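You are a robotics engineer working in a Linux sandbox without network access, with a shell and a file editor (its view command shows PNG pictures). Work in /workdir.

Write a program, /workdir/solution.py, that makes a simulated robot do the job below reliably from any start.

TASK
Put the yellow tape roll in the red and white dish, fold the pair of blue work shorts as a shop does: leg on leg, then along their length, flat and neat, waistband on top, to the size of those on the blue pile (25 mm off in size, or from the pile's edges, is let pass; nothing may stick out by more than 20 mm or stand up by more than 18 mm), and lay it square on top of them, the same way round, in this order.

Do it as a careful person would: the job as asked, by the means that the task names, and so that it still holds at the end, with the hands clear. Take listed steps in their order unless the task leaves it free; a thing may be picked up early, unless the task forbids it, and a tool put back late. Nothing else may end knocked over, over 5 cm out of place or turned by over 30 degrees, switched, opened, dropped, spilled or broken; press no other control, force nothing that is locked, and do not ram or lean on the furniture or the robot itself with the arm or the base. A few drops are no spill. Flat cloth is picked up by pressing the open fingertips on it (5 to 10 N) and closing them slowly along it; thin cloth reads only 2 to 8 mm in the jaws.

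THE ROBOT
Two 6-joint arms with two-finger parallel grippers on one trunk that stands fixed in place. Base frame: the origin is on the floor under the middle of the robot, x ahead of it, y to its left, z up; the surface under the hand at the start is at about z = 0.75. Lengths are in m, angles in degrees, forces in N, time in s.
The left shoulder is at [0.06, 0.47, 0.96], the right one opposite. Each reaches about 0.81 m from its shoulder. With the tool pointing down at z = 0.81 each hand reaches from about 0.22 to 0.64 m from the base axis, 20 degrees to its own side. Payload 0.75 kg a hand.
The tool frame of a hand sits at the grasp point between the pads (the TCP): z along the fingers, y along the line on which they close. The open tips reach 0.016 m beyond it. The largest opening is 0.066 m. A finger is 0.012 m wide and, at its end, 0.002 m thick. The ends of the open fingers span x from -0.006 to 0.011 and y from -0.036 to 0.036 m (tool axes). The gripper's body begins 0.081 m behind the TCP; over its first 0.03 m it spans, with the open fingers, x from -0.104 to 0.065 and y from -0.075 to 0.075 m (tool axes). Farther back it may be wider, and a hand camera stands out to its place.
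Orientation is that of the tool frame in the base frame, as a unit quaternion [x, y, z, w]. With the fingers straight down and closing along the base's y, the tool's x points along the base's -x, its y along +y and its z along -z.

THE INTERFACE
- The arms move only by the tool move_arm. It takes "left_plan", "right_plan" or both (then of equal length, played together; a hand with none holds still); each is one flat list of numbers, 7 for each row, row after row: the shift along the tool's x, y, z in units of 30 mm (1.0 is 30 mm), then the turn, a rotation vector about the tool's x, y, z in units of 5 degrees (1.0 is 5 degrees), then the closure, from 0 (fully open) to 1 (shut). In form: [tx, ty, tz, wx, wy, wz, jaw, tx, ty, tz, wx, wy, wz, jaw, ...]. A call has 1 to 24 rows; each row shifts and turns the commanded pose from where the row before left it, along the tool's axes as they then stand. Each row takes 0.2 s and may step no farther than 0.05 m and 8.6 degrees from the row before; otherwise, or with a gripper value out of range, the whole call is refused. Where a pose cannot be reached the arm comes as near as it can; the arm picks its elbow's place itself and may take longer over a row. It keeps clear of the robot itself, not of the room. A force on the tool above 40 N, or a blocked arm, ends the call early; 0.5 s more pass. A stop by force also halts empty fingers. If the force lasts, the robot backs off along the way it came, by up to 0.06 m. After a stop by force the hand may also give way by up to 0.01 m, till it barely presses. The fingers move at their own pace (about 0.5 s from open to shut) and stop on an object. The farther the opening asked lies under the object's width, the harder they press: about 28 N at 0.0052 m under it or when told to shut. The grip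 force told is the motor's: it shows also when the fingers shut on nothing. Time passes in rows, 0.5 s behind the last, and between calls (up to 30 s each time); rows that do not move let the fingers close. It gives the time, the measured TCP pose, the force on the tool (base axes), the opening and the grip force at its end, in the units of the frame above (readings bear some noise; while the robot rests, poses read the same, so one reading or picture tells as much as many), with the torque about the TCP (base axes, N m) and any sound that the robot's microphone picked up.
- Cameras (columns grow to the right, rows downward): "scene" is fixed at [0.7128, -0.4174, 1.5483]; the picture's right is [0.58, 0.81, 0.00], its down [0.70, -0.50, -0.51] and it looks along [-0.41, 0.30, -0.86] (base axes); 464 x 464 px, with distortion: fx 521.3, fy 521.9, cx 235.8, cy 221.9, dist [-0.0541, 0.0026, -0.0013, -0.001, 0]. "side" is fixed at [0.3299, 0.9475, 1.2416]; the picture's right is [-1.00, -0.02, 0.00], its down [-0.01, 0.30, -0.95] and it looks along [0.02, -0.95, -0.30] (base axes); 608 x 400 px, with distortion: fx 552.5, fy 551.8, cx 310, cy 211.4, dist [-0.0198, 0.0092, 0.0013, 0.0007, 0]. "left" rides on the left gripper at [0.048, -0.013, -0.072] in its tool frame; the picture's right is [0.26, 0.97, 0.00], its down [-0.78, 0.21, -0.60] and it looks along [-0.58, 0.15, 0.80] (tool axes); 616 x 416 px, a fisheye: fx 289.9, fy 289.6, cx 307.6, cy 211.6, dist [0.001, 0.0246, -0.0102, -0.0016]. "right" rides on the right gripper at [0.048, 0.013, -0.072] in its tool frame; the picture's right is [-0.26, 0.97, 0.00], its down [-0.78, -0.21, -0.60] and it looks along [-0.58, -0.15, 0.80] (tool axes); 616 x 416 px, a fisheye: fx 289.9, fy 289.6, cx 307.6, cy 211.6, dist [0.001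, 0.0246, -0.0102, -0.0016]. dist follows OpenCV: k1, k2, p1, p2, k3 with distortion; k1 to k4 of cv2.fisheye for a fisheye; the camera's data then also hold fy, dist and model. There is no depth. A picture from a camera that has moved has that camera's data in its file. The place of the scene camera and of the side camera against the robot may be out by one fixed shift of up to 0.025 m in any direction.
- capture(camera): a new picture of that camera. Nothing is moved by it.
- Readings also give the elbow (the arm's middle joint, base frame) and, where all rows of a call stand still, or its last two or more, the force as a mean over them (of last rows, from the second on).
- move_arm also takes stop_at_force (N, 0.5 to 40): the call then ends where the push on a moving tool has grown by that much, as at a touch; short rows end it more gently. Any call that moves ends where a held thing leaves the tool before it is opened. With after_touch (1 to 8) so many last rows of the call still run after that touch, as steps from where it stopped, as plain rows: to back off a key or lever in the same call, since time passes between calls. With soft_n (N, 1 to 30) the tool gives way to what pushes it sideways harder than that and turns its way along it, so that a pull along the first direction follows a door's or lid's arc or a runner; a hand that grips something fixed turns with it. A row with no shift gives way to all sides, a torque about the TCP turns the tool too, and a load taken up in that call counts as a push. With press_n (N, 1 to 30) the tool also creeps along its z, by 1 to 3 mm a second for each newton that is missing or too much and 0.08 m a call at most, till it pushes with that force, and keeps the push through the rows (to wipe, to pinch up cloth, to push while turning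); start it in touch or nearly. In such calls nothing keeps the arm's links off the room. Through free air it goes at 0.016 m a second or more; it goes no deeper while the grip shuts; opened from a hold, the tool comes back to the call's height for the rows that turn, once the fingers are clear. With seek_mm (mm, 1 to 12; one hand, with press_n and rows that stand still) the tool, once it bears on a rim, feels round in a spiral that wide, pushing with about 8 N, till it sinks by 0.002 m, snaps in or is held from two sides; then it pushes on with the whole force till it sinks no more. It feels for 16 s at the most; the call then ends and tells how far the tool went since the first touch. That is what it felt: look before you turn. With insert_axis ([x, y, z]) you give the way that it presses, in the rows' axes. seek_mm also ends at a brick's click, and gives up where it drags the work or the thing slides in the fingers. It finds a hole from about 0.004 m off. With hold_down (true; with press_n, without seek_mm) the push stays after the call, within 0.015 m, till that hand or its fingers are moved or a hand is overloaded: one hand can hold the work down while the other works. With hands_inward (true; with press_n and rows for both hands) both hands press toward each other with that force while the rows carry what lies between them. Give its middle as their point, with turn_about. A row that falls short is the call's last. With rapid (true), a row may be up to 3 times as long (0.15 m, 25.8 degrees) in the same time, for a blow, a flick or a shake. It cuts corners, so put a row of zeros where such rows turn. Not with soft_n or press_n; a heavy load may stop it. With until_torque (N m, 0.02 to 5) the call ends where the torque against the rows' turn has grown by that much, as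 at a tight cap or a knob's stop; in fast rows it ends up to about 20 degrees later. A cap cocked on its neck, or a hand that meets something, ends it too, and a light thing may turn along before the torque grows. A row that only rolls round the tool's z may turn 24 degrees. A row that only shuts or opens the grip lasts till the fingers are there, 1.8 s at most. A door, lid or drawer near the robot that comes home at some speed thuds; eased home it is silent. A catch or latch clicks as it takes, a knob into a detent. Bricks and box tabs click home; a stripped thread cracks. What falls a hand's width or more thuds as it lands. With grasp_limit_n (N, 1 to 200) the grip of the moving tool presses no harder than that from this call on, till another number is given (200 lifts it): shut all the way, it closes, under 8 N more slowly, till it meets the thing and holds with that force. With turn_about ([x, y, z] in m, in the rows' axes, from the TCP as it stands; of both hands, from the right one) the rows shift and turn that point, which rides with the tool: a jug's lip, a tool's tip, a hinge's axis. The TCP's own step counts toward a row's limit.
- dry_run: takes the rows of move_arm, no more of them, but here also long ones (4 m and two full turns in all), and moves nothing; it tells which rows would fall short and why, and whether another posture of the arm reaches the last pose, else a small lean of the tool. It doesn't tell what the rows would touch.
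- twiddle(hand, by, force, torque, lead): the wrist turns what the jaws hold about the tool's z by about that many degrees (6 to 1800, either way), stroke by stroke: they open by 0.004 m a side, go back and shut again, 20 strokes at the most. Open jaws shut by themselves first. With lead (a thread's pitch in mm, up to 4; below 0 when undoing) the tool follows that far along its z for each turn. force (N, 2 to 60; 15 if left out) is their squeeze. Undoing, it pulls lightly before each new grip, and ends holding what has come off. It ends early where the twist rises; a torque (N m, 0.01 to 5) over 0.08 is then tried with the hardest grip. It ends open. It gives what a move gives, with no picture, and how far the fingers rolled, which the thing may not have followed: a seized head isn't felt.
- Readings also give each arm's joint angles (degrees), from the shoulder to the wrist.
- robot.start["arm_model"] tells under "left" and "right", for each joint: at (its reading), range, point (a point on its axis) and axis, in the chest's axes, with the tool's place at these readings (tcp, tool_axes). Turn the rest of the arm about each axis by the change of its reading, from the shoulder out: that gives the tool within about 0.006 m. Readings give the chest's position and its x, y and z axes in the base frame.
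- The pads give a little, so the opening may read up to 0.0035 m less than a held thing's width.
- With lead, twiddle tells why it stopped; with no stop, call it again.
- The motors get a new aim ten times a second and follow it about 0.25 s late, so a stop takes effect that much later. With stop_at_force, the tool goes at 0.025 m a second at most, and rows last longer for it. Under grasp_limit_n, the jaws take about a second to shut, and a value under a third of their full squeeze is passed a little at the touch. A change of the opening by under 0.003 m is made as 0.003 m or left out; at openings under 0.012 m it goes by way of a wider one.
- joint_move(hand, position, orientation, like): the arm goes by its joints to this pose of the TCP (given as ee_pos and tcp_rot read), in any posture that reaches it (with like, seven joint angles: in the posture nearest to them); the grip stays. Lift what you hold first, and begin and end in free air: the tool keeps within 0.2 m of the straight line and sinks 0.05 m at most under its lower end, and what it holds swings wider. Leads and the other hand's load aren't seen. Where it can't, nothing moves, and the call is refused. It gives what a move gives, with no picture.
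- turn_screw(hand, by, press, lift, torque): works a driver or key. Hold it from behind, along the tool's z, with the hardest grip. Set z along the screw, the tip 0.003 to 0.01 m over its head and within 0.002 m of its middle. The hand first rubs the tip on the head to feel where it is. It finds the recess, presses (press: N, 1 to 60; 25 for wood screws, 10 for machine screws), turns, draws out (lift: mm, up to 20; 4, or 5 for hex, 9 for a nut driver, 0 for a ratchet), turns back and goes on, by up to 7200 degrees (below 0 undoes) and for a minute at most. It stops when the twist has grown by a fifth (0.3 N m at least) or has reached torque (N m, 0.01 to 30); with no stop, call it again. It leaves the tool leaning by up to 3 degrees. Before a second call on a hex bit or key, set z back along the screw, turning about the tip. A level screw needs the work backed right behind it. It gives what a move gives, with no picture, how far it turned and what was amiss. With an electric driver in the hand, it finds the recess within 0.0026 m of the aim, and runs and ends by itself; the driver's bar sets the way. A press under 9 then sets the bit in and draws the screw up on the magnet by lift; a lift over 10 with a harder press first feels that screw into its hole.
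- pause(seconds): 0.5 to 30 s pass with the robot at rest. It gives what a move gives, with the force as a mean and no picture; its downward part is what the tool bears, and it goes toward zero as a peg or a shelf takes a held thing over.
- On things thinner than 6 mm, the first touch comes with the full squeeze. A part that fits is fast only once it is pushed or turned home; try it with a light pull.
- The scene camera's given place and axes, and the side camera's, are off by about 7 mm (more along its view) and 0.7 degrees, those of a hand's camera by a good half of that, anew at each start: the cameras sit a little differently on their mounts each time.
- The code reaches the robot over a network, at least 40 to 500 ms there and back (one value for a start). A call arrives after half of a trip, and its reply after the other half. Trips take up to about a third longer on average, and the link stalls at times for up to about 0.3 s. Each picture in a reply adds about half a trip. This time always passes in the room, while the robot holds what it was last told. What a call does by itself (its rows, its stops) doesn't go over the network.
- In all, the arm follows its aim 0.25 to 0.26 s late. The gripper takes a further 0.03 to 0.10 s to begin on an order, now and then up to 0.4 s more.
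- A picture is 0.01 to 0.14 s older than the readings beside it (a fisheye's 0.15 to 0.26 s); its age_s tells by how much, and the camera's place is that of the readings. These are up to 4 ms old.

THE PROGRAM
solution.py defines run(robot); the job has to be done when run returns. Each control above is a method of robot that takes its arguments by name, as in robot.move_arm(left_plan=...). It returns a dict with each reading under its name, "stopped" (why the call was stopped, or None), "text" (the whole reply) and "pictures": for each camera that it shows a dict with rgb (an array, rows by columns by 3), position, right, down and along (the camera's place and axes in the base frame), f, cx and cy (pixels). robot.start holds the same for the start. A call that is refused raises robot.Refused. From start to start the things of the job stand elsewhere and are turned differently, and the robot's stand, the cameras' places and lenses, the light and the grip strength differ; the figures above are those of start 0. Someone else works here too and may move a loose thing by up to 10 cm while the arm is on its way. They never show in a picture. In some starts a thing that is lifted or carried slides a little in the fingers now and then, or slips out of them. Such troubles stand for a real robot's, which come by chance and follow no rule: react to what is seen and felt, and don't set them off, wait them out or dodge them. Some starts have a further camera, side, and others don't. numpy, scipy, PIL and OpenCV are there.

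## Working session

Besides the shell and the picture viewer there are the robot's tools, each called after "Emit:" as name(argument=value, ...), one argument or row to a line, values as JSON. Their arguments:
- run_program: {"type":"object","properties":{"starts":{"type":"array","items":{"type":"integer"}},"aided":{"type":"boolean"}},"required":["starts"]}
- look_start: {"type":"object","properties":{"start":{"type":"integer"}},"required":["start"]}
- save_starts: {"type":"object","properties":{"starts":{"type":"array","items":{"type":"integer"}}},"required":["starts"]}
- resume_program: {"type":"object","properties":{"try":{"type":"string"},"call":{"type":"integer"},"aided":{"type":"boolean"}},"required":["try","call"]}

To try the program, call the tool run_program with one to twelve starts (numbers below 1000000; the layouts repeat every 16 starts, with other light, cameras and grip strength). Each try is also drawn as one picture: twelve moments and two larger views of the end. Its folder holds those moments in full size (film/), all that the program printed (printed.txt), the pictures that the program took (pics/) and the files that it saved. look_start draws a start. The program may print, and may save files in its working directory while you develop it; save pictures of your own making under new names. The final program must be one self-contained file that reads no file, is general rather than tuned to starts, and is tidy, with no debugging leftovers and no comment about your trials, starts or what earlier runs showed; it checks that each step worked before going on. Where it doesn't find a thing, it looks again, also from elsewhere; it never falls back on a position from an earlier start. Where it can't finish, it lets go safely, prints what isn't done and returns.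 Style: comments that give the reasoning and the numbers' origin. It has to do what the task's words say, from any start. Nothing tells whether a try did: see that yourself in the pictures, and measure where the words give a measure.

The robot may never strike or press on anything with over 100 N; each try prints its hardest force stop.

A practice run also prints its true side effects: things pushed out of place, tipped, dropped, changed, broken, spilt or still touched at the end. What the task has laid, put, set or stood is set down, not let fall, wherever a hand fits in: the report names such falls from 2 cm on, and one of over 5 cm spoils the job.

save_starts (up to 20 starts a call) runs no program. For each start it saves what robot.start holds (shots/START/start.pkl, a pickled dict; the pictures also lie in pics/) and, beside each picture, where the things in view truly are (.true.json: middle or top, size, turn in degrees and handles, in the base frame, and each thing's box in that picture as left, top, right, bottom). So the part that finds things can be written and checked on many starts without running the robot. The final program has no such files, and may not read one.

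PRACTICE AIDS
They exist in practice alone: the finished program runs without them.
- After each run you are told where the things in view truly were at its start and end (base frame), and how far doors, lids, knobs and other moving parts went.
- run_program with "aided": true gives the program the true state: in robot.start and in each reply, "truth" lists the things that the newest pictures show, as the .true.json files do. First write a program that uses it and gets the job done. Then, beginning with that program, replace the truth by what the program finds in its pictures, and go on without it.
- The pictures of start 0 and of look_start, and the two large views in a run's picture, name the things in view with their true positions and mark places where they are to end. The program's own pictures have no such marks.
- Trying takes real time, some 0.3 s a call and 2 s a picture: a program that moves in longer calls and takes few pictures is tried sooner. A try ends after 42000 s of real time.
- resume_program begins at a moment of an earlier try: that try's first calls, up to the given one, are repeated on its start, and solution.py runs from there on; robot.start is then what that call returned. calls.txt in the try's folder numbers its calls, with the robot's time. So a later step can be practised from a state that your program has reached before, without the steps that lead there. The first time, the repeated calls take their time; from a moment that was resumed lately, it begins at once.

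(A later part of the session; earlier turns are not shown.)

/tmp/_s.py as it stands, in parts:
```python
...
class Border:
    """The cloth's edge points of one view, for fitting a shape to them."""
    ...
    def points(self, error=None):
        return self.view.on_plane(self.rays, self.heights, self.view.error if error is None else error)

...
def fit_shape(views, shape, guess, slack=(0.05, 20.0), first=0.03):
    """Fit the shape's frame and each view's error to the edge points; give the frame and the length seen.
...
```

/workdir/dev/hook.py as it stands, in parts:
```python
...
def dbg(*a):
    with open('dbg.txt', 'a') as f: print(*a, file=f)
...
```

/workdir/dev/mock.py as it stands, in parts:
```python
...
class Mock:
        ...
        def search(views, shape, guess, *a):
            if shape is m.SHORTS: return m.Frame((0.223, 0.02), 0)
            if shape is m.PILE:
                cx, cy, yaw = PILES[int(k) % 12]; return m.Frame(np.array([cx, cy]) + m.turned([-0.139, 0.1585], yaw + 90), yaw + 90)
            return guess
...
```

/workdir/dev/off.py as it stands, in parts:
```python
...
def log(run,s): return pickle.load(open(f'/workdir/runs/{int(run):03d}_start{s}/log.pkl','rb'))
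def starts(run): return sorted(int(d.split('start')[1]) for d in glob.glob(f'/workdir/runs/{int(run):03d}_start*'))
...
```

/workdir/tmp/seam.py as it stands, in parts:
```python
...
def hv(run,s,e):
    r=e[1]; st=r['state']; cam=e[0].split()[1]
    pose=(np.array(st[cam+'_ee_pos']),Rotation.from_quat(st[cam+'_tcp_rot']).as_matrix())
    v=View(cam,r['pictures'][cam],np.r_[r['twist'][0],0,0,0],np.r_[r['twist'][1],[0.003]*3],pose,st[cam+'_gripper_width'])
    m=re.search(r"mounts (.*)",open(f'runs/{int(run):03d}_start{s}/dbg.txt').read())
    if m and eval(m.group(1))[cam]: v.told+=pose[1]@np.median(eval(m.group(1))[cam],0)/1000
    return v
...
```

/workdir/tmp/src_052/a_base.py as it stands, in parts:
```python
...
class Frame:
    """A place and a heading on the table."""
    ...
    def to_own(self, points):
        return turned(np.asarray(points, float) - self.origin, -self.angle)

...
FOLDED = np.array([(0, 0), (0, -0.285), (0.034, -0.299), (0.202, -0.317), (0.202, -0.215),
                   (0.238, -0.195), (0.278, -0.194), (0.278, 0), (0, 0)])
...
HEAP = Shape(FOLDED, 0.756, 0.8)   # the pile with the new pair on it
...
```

```bash
cd /workdir; cat src/b_vision.py; cat dev/off.py; cat tmp/chk.py | head -40
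```

```text
# ---------------------------------------------------------------- pictures

# A hull round one finger in the tool's axes, with y counted outward from its pad.
FINGER = np.array([(-0.006, 0, TIP), (0.011, 0, TIP), (-0.006, 0.003, TIP), (0.011, 0.003, TIP),
                   (0.022, 0, -0.05), (-0.028, 0, -0.055), (-0.028, 0.025, -0.05),
                   (0.022, 0.028, -0.035), (0.03, 0.032, -0.075), (-0.028, 0, -0.081)])


class View:
    """One picture. The camera truly stands turned about `pivot` and shifted from where it is told.

    `error` holds that turn (a rotation vector in the base's axes) and the shift, `doubt` the
    standard deviation of each of the six numbers.
    """

    def __init__(self, camera, picture, error, doubt, hand_pose=None, opening=OPEN):
        self.camera = camera
        self.told = np.array(picture['position'], float)
        self.axes = np.array([picture['right'], picture['down'], picture['along']], float)
        self.lens = np.array([[picture['f'], 0, picture['cx']],
                              [0, picture.get('fy', picture['f']), picture['cy']], [0, 0, 1]], float)
        self.fisheye = picture.get('model') == 'fisheye'
        self.distortion = np.array(picture.get('dist', np.zeros(5)), float)
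        self.pivot = self.told if hand_pose is None else hand_pose[0]
        self.error = np.array(error, float)
        self.doubt = np.array(doubt, float)
        self.rgb = cv2.GaussianBlur(np.asarray(picture['rgb'], np.float32), (0, 0), 0.8)
        self.clear = np.ones(self.rgb.shape[:2], np.uint8)
        if hand_pose is not None:
            self.hide_fingers(hand_pose, opening)
        red, green, blue = np.moveaxis(self.rgb, 2, 0)
        # Ratios don't change with the light: the cloth has about +0.15, the wood -0.15 to -0.35
        # and the grey robot about 0. Only the tape has far more green than its red and blue.
        self.blueness = (blue - red) / (blue + red + 12)
        self.yellowness = (2 * green - red - blue) / (red + 10)
        self.cloth = (self.blueness > 0.06) & (blue - red > 7) & (green > red) & (green < 1.05 * blue)

    def hide_fingers(self, hand_pose, opening):
        position, axes = hand_pose
        hidden = np.zeros_like(self.clear)
        share = np.linspace(0, 1, 9)[:, None, None, None]   # the fisheye bends the hull's edges
        for side in (-1, 1):
            hull = (FINGER + [0, opening / 2, 0]) * [1, side, 1]
            points = (hull[:, None] * share + hull[None] * (1 - share)).reshape(-1, 3)
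            pixels = self.pixels(position + points @ axes.T - self.told)
            cv2.fillConvexPoly(hidden, cv2.convexHull(pixels.astype(np.int32)), 1)
        rows, columns = np.indices(hidden.shape)
        in_circle = np.hypot(columns - self.lens[0, 2], rows - self.lens[1, 2]) < 1.03 * self.lens[0, 0]
        self.clear = ((cv2.dilate(hidden, np.ones((17, 17), np.uint8)) == 0) & in_circle).astype(np.uint8)

    def pixels(self, directions):
        """Where directions, in the base's axes as they are told, fall in the picture."""
        x, y, z = np.moveaxis(directions @ self.axes.T, -1, 0)
        k = self.distortion
        if self.fisheye:
            radius = np.hypot(x, y) + 1e-12
            angle = np.minimum(np.arctan2(radius, z), 1.5)
            scale = angle * np.polyval([k[3], k[2], k[1], k[0], 1], angle ** 2) / radius
            x, y = x * scale, y * scale
        else:
            x, y = x / np.maximum(z, 1e-3), y / np.maximum(z, 1e-3)
            r2 = np.minimum(x * x + y * y, 2)
            scale = np.polyval([k[4], k[1], k[0], 1], r2)
            x, y = (x * scale + 2 * k[2] * x * y + k[3] * (r2 + 2 * x * x),
                    y * scale + k[2] * (r2 + 2 * y * y) + 2 * k[3] * x * y)
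        return np.stack([x, y], -1) * np.diag(self.lens)[:2] + self.lens[:2, 2]

    def directions(self, pixels):
        undistort = cv2.fisheye.undistortPoints if self.fisheye else cv2.undistortPoints
        flat = undistort(np.asarray(pixels, float).reshape(-1, 1, 2), self.lens, self.distortion).reshape(-1, 2)
        rays = np.c_[flat, np.ones(len(flat))] @ self.axes
        return rays / np.linalg.norm(rays, axis=1)[:, None]

    def place(self, error):
        turn = rotation(error[:3])
        return self.pivot + turn @ (self.told - self.pivot) + error[3:], turn

    def on_plane(self, directions, height, error):
        centre, turn = self.place(error)
        rays = directions @ turn.T
        return centre[:2] + rays[:, :2] * ((height - centre[2]) / np.minimum(rays[:, 2], -0.05))[:, None]

    def sample(self, image, pixels):
        """Values of an image at pixels (any shape of at least two axes); 0 outside the picture."""
        pixels = np.asarray(pixels, np.float32)
        grid = pixels if pixels.ndim == 3 else pixels[:, None]
        values = cv2.remap(image.astype(np.float32), grid[..., 0], grid[..., 1], cv2.INTER_LINEAR)
        return values if pixels.ndim == 3 else values[:, 0]

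    def plane_pixels(self, xs, ys, height):
        """Where a grid on a level plane (rows along x, columns along y) falls in the picture."""
        centre, turn = self.place(self.error)
        x, y = np.meshgrid(xs, ys, indexing='ij')
        return self.pixels((np.stack([x, y, np.full_like(x, height)], -1) - centre) @ turn)

    def edges(self):
        """Directions to where cloth borders on wood, and to points just inside those."""
        mask = cv2.morphologyEx(self.cloth.astype(np.uint8), cv2.MORPH_OPEN, np.ones((3, 3), np.uint8))
        contours, _ = cv2.findContours(mask, cv2.RETR_LIST, cv2.CHAIN_APPROX_NONE)
        border = [contour[::3, 0] for contour in contours if len(contour) > 60]
        if not border:
            return np.zeros((0, 3)), np.zeros((0, 3))
        border = np.concatenate(border).astype(np.float32)
        soft = cv2.GaussianBlur(mask.astype(np.float32), (0, 0), 2.5)
        out = -np.c_[self.sample(cv2.Sobel(soft, -1, 1, 0), border), self.sample(cv2.Sobel(soft, -1, 0, 1), border)]
        out /= np.linalg.norm(out, axis=1)[:, None] + 1e-6
        # Wood is warmer and brighter in red than the cloth, even in its shadow; the arms are darker.
        red_out, red_in = (self.sample(self.rgb[..., 0], border + step * out) for step in (6, -3))
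        wood = (self.sample(self.blueness, border + 6 * out) < -0.07) & (red_out > np.maximum(60, 1.05 * red_in))
        seen = np.minimum(self.sample(self.clear, border), self.sample(self.clear, border + 7 * out)) > 0.99
        edge = self.directions(border + 0.5 * out)
        # Rays flatter than 20 degrees are too coarse, and they reach the room beyond the table.
        keep = wood & seen & (edge[:, 2] < -0.34)
        return edge[keep], self.directions(border - 2 * out)[keep]


def mount_error(view, hand_pose, opening):
    """How far a hand's camera sits from its told place, in the tool's axes; None if that isn't clear.

    It is up to 8 mm off, and the two fingertips are marks at known places that show it.
    """
    position, axes = hand_pose
    rows, columns = np.indices(view.clear.shape)
    pixels, light = np.stack([columns, rows], -1), view.rgb.max(2)
    corners, found = [], []
    for side in (-1, 1):
        # The fingertip's corner on the camera's side, and a point farther up the finger.
        corners.append(position + axes @ [0.008, side * (opening / 2 + 0.001), TIP] - view.told)
        tip, shank = view.pixels(corners[-1] + np.array([(0, 0, 0), (-0.005, side * 0.0125, -0.03)]) @ axes.T)
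        near = np.linalg.norm(pixels - tip, axis=2) < 32
        finger = np.percentile(light[np.linalg.norm(pixels - shank, axis=2) < 20], 70)
        dark = near & (light < finger + 0.35 * (np.percentile(light[near], 75) - finger))
        count, labels, sizes, _ = cv2.connectedComponentsWithStats(dark.astype(np.uint8))
        if count < 2:
            return None
        points = pixels[labels == 1 + sizes[1:, cv2.CC_STAT_AREA].argmax()]
        ahead = points @ (tip - shank) / np.linalg.norm(tip - shank)
        found.append(points[ahead > ahead.max() - 1.5].mean(0))
    fit = least_squares(lambda shift: np.ravel(view.pixels(corners - axes @ shift) - found), np.zeros(3), x_scale=0.001)
    return fit.x if np.abs(fit.fun).max() < 2.5 and np.abs(fit.x).max() < 0.012 else None


class Border:
    """The cloth's edge points of one view, for fitting a shape to them."""

    def __init__(self, view, shape):
        self.view = view
        self.rays, inside = view.edges()
        bottom, top = shape.heights
        points = view.on_plane(self.rays, bottom, view.error)
        # A step in the picture is drawn out along the line of sight; undoing that gives the normal.
        sight = points - view.place(view.error)[0][:2]
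        distance = np.linalg.norm(sight, axis=1)[:, None] + 1e-9
        step = points - view.on_plane(inside, bottom, view.error)
        step -= sight / distance * ((step * sight / distance).sum(1) * (1 - self.rays[:, 2] ** 2))[:, None]
        self.normals = step / (np.linalg.norm(step, axis=1)[:, None] + 1e-9)
        # Against the table a near side shows its foot and a far side its top.
        self.heights = np.where((self.normals * sight).sum(1) < 0, bottom, top)
        # Cloth lies within some 2 mm of its outline, and a pixel covers more from far and flat.
        self.noise = 0.002 + 0.003 * (view.told[2] - TABLE) / self.rays[:, 2] ** 2

    def points(self, error=None):
        return self.view.on_plane(self.rays, self.heights, self.view.error if error is None else error)


def search_shape(views, shape, guess, reach, swing):
    """The frame within `reach` and `swing` of the guess at which most edge points lie on the shape."""
    borders = [Border(view, shape) for view in views]
    points = np.concatenate([border.points() for border in borders])
    normals = np.concatenate([border.normals for border in borders])
    middle = shape.corners.mean(0)
    size = np.linalg.norm(shape.corners - middle, axis=1).max()
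    centre = guess.to_base(middle)
    near = np.flatnonzero(np.linalg.norm(points - centre, axis=1) < size + 1.5 * reach)
    near = near[::max(1, len(near) // 120)]
    step = reach / 5
    best_score, best = 0.0, guess
    if not len(near):
        return best
    shifts = step * np.stack(np.meshgrid(range(-5, 6), range(-5, 6)), -1).reshape(-1, 2)
    for angle in guess.angle + np.linspace(-swing, swing, 9):
        own = turned(points[near] - centre - shifts[:, None], -angle) + middle
        _, distance = shape.nearest(own.reshape(-1, 2), np.tile(turned(normals[near], -angle), (len(shifts), 1)))
        scores = np.maximum(0, 1 - distance.reshape(len(shifts), -1) / (1.5 * step)).sum(1)
        if scores.max() > best_score:
            best_score = scores.max()
            best = Frame(centre + shifts[scores.argmax()] - turned(middle, angle), angle)
    return best


def fit_shape(views, shape, guess, slack=(0.05, 20.0), first=0.03):
    """Fit the shape's frame and each view's error to the edge points; give the frame and the length seen.

    A known flat shape fixes a camera's tilt and its place against the shape, and two cameras a
    known way apart fix the heading too. `slack` is how far the frame may be from the guess, and
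    `first` how far off the outline a point may be and still count at the beginning.
    """
    borders = [Border(view, shape) for view in views]
    prior = np.concatenate([guess.origin, [guess.angle]] + [view.error for view in views])
    doubt = np.concatenate([[slack[0], slack[0], slack[1]]] + [view.doubt for view in views])
    x = prior.copy()

    def own_points(x, i):
        return Frame(x, x[2]).to_own(borders[i].points(x[3 + 6 * i:9 + 6 * i]))

    for scale in np.geomspace(first, 0.004, 16):
        matrix, vector = np.eye(len(x)), (prior - x) / doubt
        for i, border in enumerate(borders):
            points = own_points(x, i)
            side, distance = shape.nearest(points, turned(border.normals, -x[2]))
            normals = shape.normals[side]
            miss = ((points - shape.corners[side]) * normals).sum(1)
            # Neighbouring points err together, so four of them count as one.
            weight = 0.25 / border.noise ** 2 / (1 + (distance / np.maximum(scale, border.noise)) ** 2) ** 3
            slopes = np.zeros((len(points), len(x)))
            for j in [0, 1, 2, *range(3 + 6 * i, 9 + 6 * i)]:
                nudged = x.copy()
                nudged[j] += 1e-3 * doubt[j]
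                slopes[:, j] = ((own_points(nudged, i) - points) * normals).sum(1) / 1e-3
            matrix += slopes.T @ (slopes * weight[:, None])
            vector -= slopes.T @ (weight * miss)
        x += np.linalg.solve(matrix, vector) * doubt
    left_in_doubt = np.sqrt(np.diag(np.linalg.inv(matrix))) * doubt
    matched = []
    for i, (view, border) in enumerate(zip(views, borders)):
        view.error, view.doubt = x[3 + 6 * i:9 + 6 * i], left_in_doubt[3 + 6 * i:9 + 6 * i]
        points = own_points(x, i)
        matched.append(points[shape.nearest(points, turned(border.normals, -x[2]))[1] < 0.012])
    return Frame(x, x[2]), shape.coverage(np.concatenate(matched))


def find_circle(view, height, steps, near, reach, hidden=False):
    """The middle of a round thing within `reach` of `near`, or None.

    Each step is an image, two radii and the least by which the image is higher at the first radius
    than at the second. All have to hold on most of the 24 spokes that are in sight.
    """
    cell, margin = 0.002, 40
    span = np.arange(-int(reach / cell) - margin, int(reach / cell) + margin + 1) * cell
    pixels = view.plane_pixels(near[0] + span, near[1] + span, height)
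    seen = view.sample(np.where(hidden, 0, view.clear), pixels) > 0.99

    def on_spokes(array, radius):
        starts = [np.round(radius * unit(angle) / cell).astype(int) + margin for angle in range(0, 360, 15)]
        size = len(span) - 2 * margin
        return np.array([array[row:row + size, column:column + size] for row, column in starts])

    valid, agreeing, score = True, True, 0
    for image, high, low, least in steps:
        flat = cv2.GaussianBlur(view.sample(image, pixels), (0, 0), 0.8)
        contrast = (on_spokes(flat, high) - on_spokes(flat, low)) / least
        valid = valid & on_spokes(seen, high) & on_spokes(seen, low)
        agreeing = agreeing & (contrast > 1)
        score = score + np.clip(contrast, -1, 8)
    count, agreeing = valid.sum(0), (agreeing & valid).sum(0)
    score = (score * valid).sum(0) / np.sqrt(np.maximum(count, 1)) * (agreeing >= np.maximum(7, 0.6 * count))
    if score.max() <= 0:
        return None
    row, column = np.unravel_index(score.argmax(), score.shape)
    return np.array([near[0] + span[row + margin], near[1] + span[column + margin]])


def find_tape(view, near, reach):
    """A yellow ring, less yellow both inside and outside."""
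    inner, outer = TAPE_RADII
    steps = [(view.yellowness, inner + 0.004, inner - 0.004, 0.04), (view.yellowness, outer - 0.004, outer + 0.005, 0.04)]
    return find_circle(view, TABLE + TAPE_HEIGHT + 0.003, steps, near, reach)


def find_dish(view, near, reach):
    """A disc that is whiter than the wood round it, inside a thin red rim. The roll may hide part of it."""
    red, green, _ = np.moveaxis(view.rgb, 2, 0)
    redness = (red - green) / (red + green + 12)
    white = np.where(view.cloth | (view.rgb.sum(2) < 200), -0.3, view.blueness)
    steps = [(white, DISH_RADIUS - 0.011, DISH_RADIUS + 0.005, 0.03), (redness, DISH_RADIUS, DISH_RADIUS - 0.008, 0.012)]
    roll = cv2.dilate((view.yellowness > 0.15).astype(np.uint8), np.ones((7, 7), np.uint8)) > 0
    return find_circle(view, DISH_RIM, steps, near, reach, roll)
"""offline helpers: load the program's vision on logged pictures"""
import sys,pickle,glob,json,numpy as np,cv2,time
exec(open('/workdir/src/a_base.py').read()+open('/workdir/src/b_vision.py').read())
np.set_printoptions(precision=1,suppress=True,linewidth=200)
def log(run,s): return pickle.load(open(f'/workdir/runs/{int(run):03d}_start{s}/log.pkl','rb'))
def starts(run): return sorted(int(d.split('start')[1]) for d in glob.glob(f'/workdir/runs/{int(run):03d}_start*'))
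def entry(L,cam,tag): return [e for e in L if e[0]==f'cap {cam} {tag}'][-1]
def view(L,cam,tag,error=np.zeros(6),sd=4.0):
    r=entry(L,cam,tag)[1]; st=r['state']
    if cam in HANDS: return View(cam,r['pictures'][cam],error,[np.radians(sd)]*3+[0.004]*3,(np.array(st[cam+'_ee_pos']),Rotation.from_quat(st[cam+'_tcp_rot']).as_matrix()),st[cam+'_gripper_width'])
    return View(cam,r['pictures'][cam],error,[np.radians(0.8)]*3+[0.015]*3)
def truths(L,name): return [o for e in L for o in e[1].get('truth',[]) if o['name']==name]
def pile_truth(L):
    o=max(truths(L,'folded pair of blue work shorts'),key=lambda o:o['centre'][2]); a=o['yaw_deg' if 'yaw_deg' in o else [k for k in o if 'turn' in k or 'yaw' in k][0]]+90
    return Frame(np.array(o['centre'][:2])+turned([-0.139,0.1585],a),a)
import sys; sys.argv=['',*sys.argv[1:]]
exec(open('tmp/seam.py').read().split("if __name__")[0])
run=int(sys.argv[1]); ims=[]
for s in starts(run):
    L=log(run,s); txt=open(f'runs/{run:03d}_start{s}/dbg.txt').read()
    e=[e for e in L if re.match('cap left check_pile',e[0])][-1]; v=hv(run,s,e)
    m=re.search(r"fit HEAP guess \[ *(-?[\d.]+) +(-?[\d.]+) *\] (-?[\d.]+)",txt); p=Frame([float(m.group(1)),float(m.group(2))],float(m.group(3)))
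    f,seen=fit_shape([v],HEAP,p,slack=(0.01,2))
    pts=p.to_own(Border(v,HEAP).points()); pts=pts[np.linalg.norm(pts-FOLDED.mean(0),axis=1)<0.4]
    out=np.array([-cv2.pointPolygonTest(FOLDED.astype(np.float32),tuple(q),True) for q in pts])
    box=np.maximum(pts-(0.278,0),(0,-0.317)-pts).max(1)
    print(s,len(pts),'seen %.2f'%seen,'poly',np.percentile(out,[90,97,100])*1000,'box',np.percentile(box,[90,97,100])*1000,'worst',np.round(pts[out.argsort()[-int(len(pts)*.03)]]*1000))
```

```bash
cd /workdir; cat tmp/seam.py | head -30; grep -n "FOLDED\|^HEAP\|^PILE" src/a_base.py src/c_arms.py | head; cat > tmp/chk2.py <<'E'
import sys; sys.argv=['',*sys.argv[1:]]
exec(open('tmp/seam.py').read().split("if __name__")[0])
run=int(sys.argv[1]); ims=[]
for s in starts(run):
    L=log(run,s); txt=open(f'runs/{run:03d}_start{s}/dbg.txt').read()
    m=re.search(r"fit HEAP guess \[ *(-?[\d.]+) +(-?[\d.]+) *\] (-?[\d.]+)",txt); p=Frame([float(m.group(1)),float(m.group(2))],float(m.group(3)))
    for e in [e for e in L if re.match('cap left check_pile',e[0])]:
        v=hv(run,s,e)
        f,seen=fit_shape([v],HEAP,p,slack=(0.01,2))
        res=[]
        for fr in (p,f):
            pts=fr.to_own(Border(v,HEAP).points()); pts=pts[np.linalg.norm(pts-FOLDED.mean(0),axis=1)<0.4]
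            out=np.array([-cv2.pointPolygonTest(FOLDED.astype(np.float32),tuple(q),True) for q in pts])
            res+=[np.percentile(out,[90,97,100])*1000,np.round(pts[out.argsort()[-int(len(pts)*.03)]]*1000)]
        print(s,len(pts),'seen %.2f'%seen,*res)
E
python3 tmp/chk2.py 56
```

```text
import sys,re; sys.path.insert(0,'dev'); sys.path.insert(0,'tmp')
from off import *
from mont import mont
def fitof(txt,name,i=-1):
    m=re.findall(r"fit %s guess .*? -> \[ *(-?[\d.]+) +(-?[\d.]+) *\] (-?[\d.]+) seen ([\d.]+)"%name,txt)
    return Frame(list(map(float,m[i][:2])),float(m[i][2])) if m else None
fr=lambda o:Frame(np.array(o['centre'][:2])+turned([-0.139,0.1585],o['yaw']+90),o['yaw']+90)
def hv(run,s,e):
    r=e[1]; st=r['state']; cam=e[0].split()[1]
    pose=(np.array(st[cam+'_ee_pos']),Rotation.from_quat(st[cam+'_tcp_rot']).as_matrix())
    v=View(cam,r['pictures'][cam],np.r_[r['twist'][0],0,0,0],np.r_[r['twist'][1],[0.003]*3],pose,st[cam+'_gripper_width'])
    m=re.search(r"mounts (.*)",open(f'runs/{int(run):03d}_start{s}/dbg.txt').read())
    if m and eval(m.group(1))[cam]: v.told+=pose[1]@np.median(eval(m.group(1))[cam],0)/1000
    return v
def grid(view,frame,us,vs,z):
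    U,V=np.meshgrid(us,vs); P=frame.to_base(np.stack([U,V],-1)); c,t=view.place(view.error)
    Z=np.broadcast_to(z,U.shape)
    return view.pixels((np.concatenate([P,Z[...,None]],-1)-c)@t).astype(np.float32)
if __name__=='__main__':
    run=int(sys.argv[1]); ims=[]
    for s in starts(run):
        L=log(run,s); txt=open(f'runs/{run:03d}_start{s}/dbg.txt').read()
        es=[e for e in L if re.match('cap left '+sys.argv[2],e[0])]
        if not es: continue
        e=es[-1]; v=hv(run,s,e); p=fitof(txt,'PILE')
        us=np.arange(-0.06,0.34,0.001); vs=np.arange(0.05,-0.13,-0.001)
        px=grid(v,p,us,vs,0.788)
        im=cv2.remap(cv2.cvtColor(np.asarray(e[1]['pictures']['left']['rgb']),cv2.COLOR_RGB2BGR),px[...,0],px[...,1],cv2.INTER_CUBIC)
        im=np.clip(im*(170/np.percentile(im[...,0],90)),0,255).astype(np.uint8)
        Q=lambda q:(int((q[0]+0.06)*1000),int((0.05-q[1])*1000))
src/a_base.py:158:FOLDED = np.array([(0, 0), (0, -0.285), (0.034, -0.299), (0.202, -0.317), (0.202, -0.215),
src/a_base.py:160:PILE_TOP = 0.782
src/a_base.py:161:PILE = Shape([(0.006, -0.004), (-0.006, -0.274), (0.005, -0.286), (0.04, -0.297), (0.175, -0.306),
src/a_base.py:164:PILE_CORNER = Shape([(0.16, -0.006), (0.006, -0.006), (0.003, -0.12)], 0.754, 0.78)
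src/a_base.py:165:HEAP = Shape(FOLDED, 0.756, 0.8)   # the pile with the new pair on it
101 191 seen 0.77 [ 6.   9.2 11.3] [239.  10.] [1.7 5.3 8.1] [ 208. -240.]
101 151 seen 0.70 [5.6 7.9 8.7] [ 210. -230.] [3.1 5.5 8.2] [ 234. -204.]
120 200 seen 0.80 [ 5.5 10.3 12.7] [ 246. -206.] [1.5 4.  5.8] [248.   4.]
120 148 seen 0.59 [ 4.7  9.2 10.7] [ 256. -204.] [0.8 4.2 6. ] [34.  6.]
121 200 seen 0.70 [ 5.5 25.  31.9] [ 231. -229.] [ 1.3 23.3 29.1] [ 229. -262.]
121 136 seen 0.39 [16.8 34.  35.4] [ 236. -250.] [10.9 24.8 26.1] [ 227. -251.]
122 199 seen 0.72 [ 4.4 14.7 18.6] [ 218. -245.] [ 5.5 22.7 29.1] [ 228. -233.]
122 151 seen 0.54 [10.1 11.6 13.3] [ 214. -268.] [ 7.6 23.2 25.3] [ 226. -260.]
123 189 seen 0.78 [ 2.9 10.5 11.3] [ 213. -236.] [1.8 7.3 7.7] [ 209. -239.]
123 135 seen 0.56 [10.3 20.3 21. ] [ 223. -268.] [ 3.8 10.  10.7] [ 212. -269.]
134 193 seen 0.56 [ 3.4 17.9 18.7] [ 220. -252.] [ 1.9  9.9 10.1] [ 212. -248.]
134 147 seen 0.51 [17.5 22.7 23.4] [ 225. -278.] [ 8.9 10.3 10.9] [ 212. -281.]
136 200 seen 0.78 [4.8 7.  7.7] [ 209. -249.] [0.4 1.4 2.8] [255.   2.]
136 143 seen 0.56 [2.8 3.9 5.6] [ 206. -282.] [0.2 2.7 3.3] [37.  3.]
141 193 seen 0.77 [7.2 8.3 9.5] [ -9. -37.] [ 1.1 11.4 13. ] [ 213. -249.]
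141 146 seen 0.52 [6.2 7.6 8.3] [ 210. -223.] [7.5 8.7 9.6] [ 211. -227.]
159 193 seen 0.80 [0.6 2.3 5.9] [41.  3.] [1.  2.8 6.8] [42.  3.]
159 149 seen 0.57 [2.8 5.1 8. ] [ 249. -202.] [2.4 3.2 3.6] [  -3. -242.]
193 198 seen 0.71 [ 4.9 16.5 17.9] [ 219. -238.] [ 3.  16.9 19.6] [ 221. -230.]
193 151 seen 0.50 [ 9.4 11.3 13.3] [ 214. -280.] [ 3.3  8.1 10. ] [ 210. -269.]
202 197 seen 0.83 [17.7 26.1 34.1] [ 241. -225.] [11.9 24.3 27.5] [ 227. -244.]
202 145 seen 0.45 [17.5 27.1 28.4] [ 229. -253.] [13.2 25.9 28. ] [ 230. -230.]
203 196 seen 0.73 [ 1.3 24.4 29.8] [ 229. -236.] [ 2.8 24.  29.6] [ 229. -234.]
203 142 seen 0.50 [17.2 29.8 31.7] [ 232. -268.] [ 7.7 19.9 21.8] [ 222. -263.]
```

```bash
cd /workdir; cat src/a_base.py src/c_arms.py
```

```text
"""Put the tape roll in the dish, fold the shorts and lay them on the pile.

Lengths are in m and angles in degrees; headings count from the base's x toward its y.
"""
import re

import cv2
import numpy as np
from scipy.optimize import least_squares
from scipy.spatial.transform import Rotation

HANDS = ('left', 'right')
SHOULDER = {'left': np.array([0.06, 0.47, 0.96]), 'right': np.array([0.06, -0.47, 0.96])}
TABLE = 0.75
OPEN = 0.066         # largest opening
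TIP = 0.016          # the fingertips reach this far beyond the TCP
WRIST = 0.2          # from the wrist's axis to the TCP
REACH = 0.582        # shoulder to wrist; the links add up to 0.606, the rest keeps the elbow bent
UP = np.array([0.0, 0.0, 1.0])


class Failed(Exception):
    """A step did not work, even when it was tried again."""


# ---------------------------------------------------------------- geometry

def unit(heading):
    return np.array([np.cos(np.radians(heading)), np.sin(np.radians(heading))])


def heading_of(vector):
    return np.degrees(np.arctan2(vector[1], vector[0]))


def wrap(angle):
    return (angle + 180) % 360 - 180


def turned(points, angle):
    c, s = unit(angle)
    return np.asarray(points, float) @ np.array([[c, s], [-s, c]])


def xyz(xy, z=0.0):
    return np.array([xy[0], xy[1], z])


def rotation(vector):
    return Rotation.from_rotvec(vector).as_matrix()


def leaning(lean, toward):
    """The rotation that swings downward fingers by `lean` toward a heading."""
    return rotation(xyz(unit(toward - 90)) * np.radians(lean))


def tool(yaw, lean=0.0, toward=None):
    """Fingers down, the camera looking toward `yaw` and the jaws closing across that heading."""
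    down = rotation(UP * np.radians(yaw)) @ np.diag([-1.0, 1.0, -1.0])
    return leaning(lean, yaw if toward is None else toward) @ down


def in_reach(hand, position, axes, reach=REACH):
    return np.linalg.norm(position - WRIST * axes[:, 2] - SHOULDER[hand]) <= reach


def reaching(hand, position, axes, toward=None, reach=REACH):
    """The pose with the fingers leaning, away from the shoulder if not told, just as far as the reach needs."""
    position = np.array(position, float)
    toward = heading_of(position - SHOULDER[hand]) if toward is None else toward
    for lean in range(65):
        leant = leaning(lean, toward) @ axes
        if in_reach(hand, position, leant, reach):
            break
    return position, leant


def tips_at(point, axes, side=0.0):
    """The pose that puts the fingertips on a point; their middle lies 3 mm along the tool's x."""
    return point - axes @ [0.003, side, TIP], axes


def raised(pose, height):
    return pose[0] + height * UP, pose[1]


def trailing(axis, step, length):
    """The heading of a cloth's axis after its front was drawn by a step: it swings into line like a trailer."""
    way = heading_of(step)
    lag = np.tan(np.radians(wrap(way - axis)) / 2) * np.exp(-np.linalg.norm(step) / length)
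    return way - 2 * np.degrees(np.arctan(lag))


class Frame:
    """A place and a heading on the table."""

    def __init__(self, origin, angle):
        self.origin = np.array(origin[:2], float)
        self.angle = float(angle)

    def to_base(self, points):
        return self.origin + turned(points, self.angle)

    def to_own(self, points):
        return turned(np.asarray(points, float) - self.origin, -self.angle)

    def at(self, u, v, z):
        return xyz(self.to_base([u, v]), z)


class Shape:
    """An outline, counter-clockwise in its own frame, and the heights of its bottom and top."""

    def __init__(self, corners, bottom, top):
        self.corners = np.array(corners, float)
        self.heights = (bottom, top)
        sides = np.diff(self.corners, axis=0)
        self.lengths = np.linalg.norm(sides, axis=1)
        self.along = sides / self.lengths[:, None]
        self.normals = turned(self.along, -90)

    def nearest(self, points, normals):
        """For each edge point: the nearest side that faces its way, and the distance to it."""
        offsets = points[:, None] - self.corners[:-1]
        run = np.clip((offsets * self.along).sum(2), 0, self.lengths)
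        distance = np.linalg.norm(offsets - run[..., None] * self.along, axis=2)
        distance[normals @ self.normals.T < 0.6] = 1.0
        return distance.argmin(1), distance.min(1)

    def coverage(self, points, within=0.012):
        """The length of outline that has edge points near it."""
        marks = np.concatenate([start + np.arange(0.005, length, 0.01)[:, None] * along
                                for start, length, along in zip(self.corners, self.lengths, self.along)])
        if not len(points):
            return 0.0
        return 0.01 * np.sum(np.linalg.norm(marks[:, None] - points, axis=2).min(1) < within)


# ---------------------------------------------------------------- the things' shapes
# The outlines were traced in the hand cameras' pictures. In the shorts' frame u runs from the
# middle of the hem to the waistband and v to the left of that.

LENGTH = 0.48
HEM = 0.317          # half width at the hem
WAIST = 0.194        # half width at the waistband
SIDE = np.array([(0, HEM), (0.168, 0.299), (0.188, 0.283), (0.215, 0.283), (0.28, 0.268),
                 (0.34, 0.247), (0.40, 0.217), (0.44, 0.195), (LENGTH, WAIST)])
INSEAM = np.array([(0.188, 0), (0.181, 0.010), (0.165, 0.018), (0, 0.036)])
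RIGHT_HALF = np.vstack([INSEAM, SIDE, [(LENGTH, 0)]]) * [1, -1]
SHORTS = Shape(np.vstack([RIGHT_HALF, RIGHT_HALF[-2::-1] * [1, -1]]), 0.752, 0.754)
LOWER_HALF = Shape(np.vstack([[(0, -0.1)], SIDE * [1, -1], [(LENGTH, -0.08)]]), 0.752, 0.754)
STRIP = Shape(np.vstack([RIGHT_HALF, RIGHT_HALF[:1]]), 0.752, 0.758)
# The two corners that are picked up, each with its origin in the corner.
HEM_CORNER = Shape([(0.07, -0.0075), (0, 0), (0, -0.05)], 0.752, 0.754)
WAIST_CORNER = Shape([(0, -0.08), (0, 0), (-0.04, 0.001), (-0.08, 0.023), (-0.14, 0.053)], 0.752, 0.758)
# Folded, the origin is where the two folds meet; u runs to the waistband, the notch is at -v.
FOLDED = np.array([(0, 0), (0, -0.285), (0.034, -0.299), (0.202, -0.317), (0.202, -0.215),
                   (0.238, -0.195), (0.278, -0.194), (0.278, 0), (0, 0)])
PILE_TOP = 0.782
PILE = Shape([(0.006, -0.004), (-0.006, -0.274), (0.005, -0.286), (0.04, -0.297), (0.175, -0.306),
              (0.197, -0.286), (0.197, -0.212), (0.22, -0.201), (0.267, -0.196), (0.272, -0.003),
              (0.006, -0.004)], 0.754, 0.778)
PILE_CORNER = Shape([(0.16, -0.006), (0.006, -0.006), (0.003, -0.12)], 0.754, 0.78)
HEAP = Shape(FOLDED, 0.756, 0.8)   # the pile with the new pair on it
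# Where the waistband meets the middle fold; that stays on the table while the other end is held.
BAND_CORNER = Shape([(0.278, -0.17), (0.278, 0), (0.14, 0)], 0.753, 0.762)

TAPE_RADII = (0.017, 0.031)
TAPE_HEIGHT = 0.019
DISH_RADIUS = 0.06
DISH_RIM = 0.785
DISH_FLOOR = 0.758


# ---------------------------------------------------------------- the arms

STICKING = np.radians(0.9)   # friction keeps the shoulder this far behind its aim
STICKING_TORQUE = 2.4        # N m, which is what that much lag presses with
CLOTH_GRIP = 24              # N, a little under the gripper's usual 28


def turn_between(start, end):
    """The rotation vector, in the first tool's axes, that leads to the second."""
    return Rotation.from_matrix(start.T @ end).as_rotvec()


def upper_arm_angle(hand, position, axes):
    wrist = position - WRIST * axes[:, 2] - SHOULDER[hand]
    distance = np.linalg.norm(wrist)
    return np.degrees(np.arcsin(wrist[2] / distance) + np.arccos(min(distance / 0.606, 1)))


def shoulder_lag(hand, position):
    """How far the TCP would rise if the shoulder rose by its lag."""
    offset = position - SHOULDER[hand]
    return STICKING * np.cross(xyz(unit(heading_of(offset) - 90)), offset)


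class Arms:
    """Takes the hands to poses (position, axes) and takes pictures.

    A hand truly stands turned by several degrees from its reading, enough to lift one open finger
    8 mm off the table. Fits to the shorts measure that twist; all poses given here allow for it.
    """

    def __init__(self, robot):
        self.robot = robot
        self.reading = robot.start
        self.aim = {hand: self.told(hand) for hand in HANDS}
        self.lead = dict.fromkeys(HANDS, 0.0)   # how many shoulder lags the command lies above the aim
        self.opening = dict.fromkeys(HANDS, OPEN)
        self.strength = 0.0                     # the hardest grip so far, which is that on the tape roll
        self.twists = {hand: [(SHOULDER[hand], np.zeros(3), np.radians([4.0, 4.0, 4.0]))] for hand in HANDS}
        self.mounts = {hand: [] for hand in HANDS}
        self.scene_error = (np.zeros(6), np.r_[np.radians([0.8] * 3), [0.015] * 3])
        for hand in HANDS:
            if hand in robot.start['pictures']:
                self.hand_view(hand, robot.start['pictures'][hand])

    def told(self, hand):
        return (np.array(self.reading[hand + '_ee_pos']),
                Rotation.from_quat(self.reading[hand + '_tcp_rot']).as_matrix())

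    def twist(self, hand, position):
        """The twist expected at a place and its doubt; it drifts by some 4 degrees a metre."""
        weights = np.array([1 / (doubt ** 2 + np.radians(4 * np.linalg.norm(position - place)) ** 2)
                            for place, _, doubt in self.twists[hand]])
        twist = (weights * [twist for _, twist, _ in self.twists[hand]]).sum(0) / weights.sum(0)
        return twist, np.hypot(weights.max(0) ** -0.5, np.radians(0.5))

    def pose(self, hand):
        position, axes = self.told(hand)
        return position, rotation(self.twist(hand, position)[0]) @ axes

    def place(self, hand):
        return self.told(hand)[0]

    def width(self, hand):
        return self.reading[hand + '_gripper_width']

    def torque(self, hand):
        """In the tool's axes."""
        return self.reading[hand + '_torque'] @ self.told(hand)[1]

    def holds(self, hand, least=0.0008):
        """Free fingers read under 0.3 N, and fingers shut on nothing no width."""
        return self.width(hand) > least and self.reading[hand + '_grip_force'] > 0.8

    def hand_view(self, hand, picture):
        pose, mounts = self.told(hand), self.mounts[hand]
        twist, doubt = self.twist(hand, pose[0])
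        view = View(hand, picture, np.r_[twist, 0, 0, 0], np.r_[doubt, [0.003] * 3], pose, self.width(hand))
        if self.width(hand) > 0.06 and len(mounts) < 3:
            mount = mount_error(view, pose, self.width(hand))
            mounts.extend([] if mount is None else [mount])
        if mounts:
            view.told += pose[1] @ np.median(mounts, 0)
        return view

    def look(self, camera):
        picture = self.robot.capture(camera=camera)['pictures'][camera]
        return self.hand_view(camera, picture) if camera in HANDS else View(camera, picture, *self.scene_error)

    def learn(self, view):
        """Keep what a fit has shown about a camera."""
        if view.camera in HANDS:
            self.twists[view.camera].append((view.pivot, view.error[:3], view.doubt[:3]))
        else:
            self.scene_error = (view.error, np.hypot(view.doubt, np.r_[np.radians([0.1] * 3), [0.001] * 3]))

    def correct_aim(self, hand, share, turn_share=0.0):
        """Count the next rows from a share of the way to where the hand is, to make up for what it lacks."""
        (position, axes), (told, told_axes) = self.aim[hand], self.told(hand)
        self.aim[hand] = (position + share * (told - position),
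                          axes @ rotation(turn_share * turn_between(axes, told_axes)))

    def send(self, rows, **options):
        """Play the rows. If a stop or a row out of reach ends that early, give that row's index."""
        for first in range(0, len(next(iter(rows.values()))), 24):
            plans = {hand + '_plan': np.ravel(own[first:first + 24]).tolist() for hand, own in rows.items()}
            self.reading = self.robot.move_arm(**plans, **options)
            self.strength = max(self.strength, *(self.reading[hand + '_grip_force'] for hand in HANDS))
            ending = self.reading['stopped'] or next((text for name, text in self.reading.items() if 'out of reach' in name), '')
            for hand in rows:
                if ending:
                    self.aim[hand] = self.told(hand)
                if self.reading['stopped']:   # the robot counts on from where it stopped
                    self.lead[hand] = 0.0
                elif 'press_n' in options:    # its command has crept on under the surface
                    self.correct_aim(hand, UP)
                    lever = np.linalg.norm((self.place(hand) - SHOULDER[hand])[:2])
                    self.lead[hand] = -1 - options['press_n'] * lever / STICKING_TORQUE
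            if ending:
                row = re.search(r'row (\d+)', ending)
                return first + (int(row.group(1)) - 1 if row else 0)
        return None

    def step_to(self, hand, position, axes, pressing):
        """Move the aim to a pose; give the shift, the turn and the axes that the command starts from."""
        axes = rotation(-self.twist(hand, position)[0]) @ axes
        start, start_axes = self.aim[hand]
        shift = position - start
        if pressing:
            shift[2] = 0
        else:
            rise = upper_arm_angle(hand, position, axes) - upper_arm_angle(hand, start, start_axes)
            lead = np.clip(np.clip(self.lead[hand], -1, 1) + rise / 0.4, -1, 1)
            shift += lead * shoulder_lag(hand, position) - self.lead[hand] * shoulder_lag(hand, start)
            self.lead[hand] = lead
        self.aim[hand] = (position, axes)
        return shift, turn_between(start_axes, axes), start_axes

    def by_way_of(self, stage):
        """The stage, after one halfway to it if a wrist would swing out of reach in between."""
        halfway = {hand: ((self.aim[hand][0] + position) / 2, axes @ rotation(turn_between(axes, self.aim[hand][1]) / 2))
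                   for hand, (position, axes) in stage.items()}
        if all(in_reach(hand, *pose, REACH + 0.008) for hand, pose in halfway.items()):
            return [stage]
        return [{hand: reaching(hand, *pose) for hand, pose in halfway.items()}, stage]

    def rows_to(self, stage, speed, pressing):
        steps = {hand: self.step_to(hand, *pose, pressing) for hand, pose in stage.items()}
        # A row takes 0.2 s and may turn by 8.6 degrees; its units are 30 mm and 5 degrees.
        count = int(np.ceil(max(max(np.linalg.norm(shift) / (0.2 * speed), np.degrees(np.linalg.norm(turn)) / 8.4, 1)
                                for shift, turn, _ in steps.values())))
        return [{hand: [*shift / count @ axes @ rotation(turn * row / count) / 0.03,
                        *np.degrees(turn) / count / 5, 1 - self.opening[hand] / OPEN]
                 for hand, (shift, turn, axes) in steps.items()} for row in range(count)]

    def move(self, ways, speed=0.24, openings=None, touching=False, **options):
        """Take hands through their lists of poses, in step. It ends early at a force, or if a grip is lost."""
        self.opening.update(openings or {})
        pressing = 'press_n' in options
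        stages = [{hand: way[min(index, len(way) - 1)] for hand, way in ways.items()}
                  for index in range(max(map(len, ways.values())))]
        for attempt in range(1, 5):
            rows = [(index, row) for index, stage in enumerate(stages) for part in self.by_way_of(stage)
                    for row in self.rows_to(part, speed, pressing)]
            last = self.send({hand: [row[hand] for _, row in rows] for hand in ways}, **options)
            if last is None:
                break
            stopped = self.reading['stopped']
            if stopped and not ('held thing' in stopped and all(self.holds(hand) for hand in ways if not self.opening[hand])):
                return
            if last == len(rows) - 1:
                return
            stages = stages[rows[last + 1][0]:]
            if not stopped and len(stages) > 1:   # a pose on the way may lean farther
                stages[0] = {hand: reaching(hand, *pose, reach=REACH - 0.01 * attempt) for hand, pose in stages[0].items()}
        if not (touching or pressing):
            for hand in ways:
                self.correct_aim(hand, 0.6, 0.15)

    def settle(self, poses, within=0.004):
        """Make up for what the hands still lack of these poses."""
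        for _ in range(2):
            off = [hand for hand in poses if np.linalg.norm(self.place(hand) - poses[hand][0]) > within]
            if not off:
                return
            for hand in off:
                self.correct_aim(hand, 1.0)
            self.move({hand: [poses[hand]] for hand in off})

    def rest(self):
        self.reading = self.robot.pause(seconds=0.5)

    def grip(self, openings, rows=1, **options):
        """Change the openings in so many even steps, with the hands at rest."""
        plans = {hand: [[0] * 6 + [1 - step / OPEN] for step in np.linspace(self.opening[hand], opening, rows + 1)[1:]]
                 for hand, opening in openings.items()}
        self.opening.update(openings)
        return self.send(plans, **options)

    def shut(self, hands, rows=1, **options):
        """Shut the fingers; a call can end before they are there."""
        for _ in range(3):
            if self.grip(dict.fromkeys(hands, 0.0), rows, **options) is None and max(map(self.width, hands)) < 0.02:
                return
            rows = 1

    def clamp(self, hands):
        """Cloth gives way after the first touch and the grip goes slack, unless that is asked for by force.

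        A force only counts if it is less than the fingers' full strength.
        """
        self.shut(hands, grasp_limit_n=min(CLOTH_GRIP, 0.8 * self.strength))

    def touch(self, poses, force, **options):
        """Come straight down on these poses and creep on till the fingertips bear with that force."""
        self.settle({hand: raised(pose, 0.016) for hand, pose in poses.items()}, 0.005)
        self.move({hand: [pose] for hand, pose in poses.items()}, speed=0.12, touching=True)
        for _ in range(5):
            before = {hand: self.place(hand)[2] for hand in poses}
            self.grip({hand: self.opening[hand] for hand in poses}, 4, press_n=force, **options)
            # A joint that sticks in mid-air stands still too, so the height has to be right as well.
            if all(before[hand] - 0.004 < self.place(hand)[2] < poses[hand][0][2] + 0.009 for hand in poses):
                return

    def approach(self, poses, opening):
        self.move({hand: [raised(pose, 0.06), raised(pose, 0.016)] for hand, pose in poses.items()},
                  openings=dict.fromkeys(poses, opening))

    def pinch(self, hands, force, rows):
        """Gather the cloth that the open fingertips bear on into a ridge."""
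        self.shut(hands, rows, press_n=force)
        self.clamp(hands)

    def lift(self, hands, height):
        self.move({hand: [reaching(hand, *raised(self.pose(hand), height))] for hand in hands}, speed=0.16)
```

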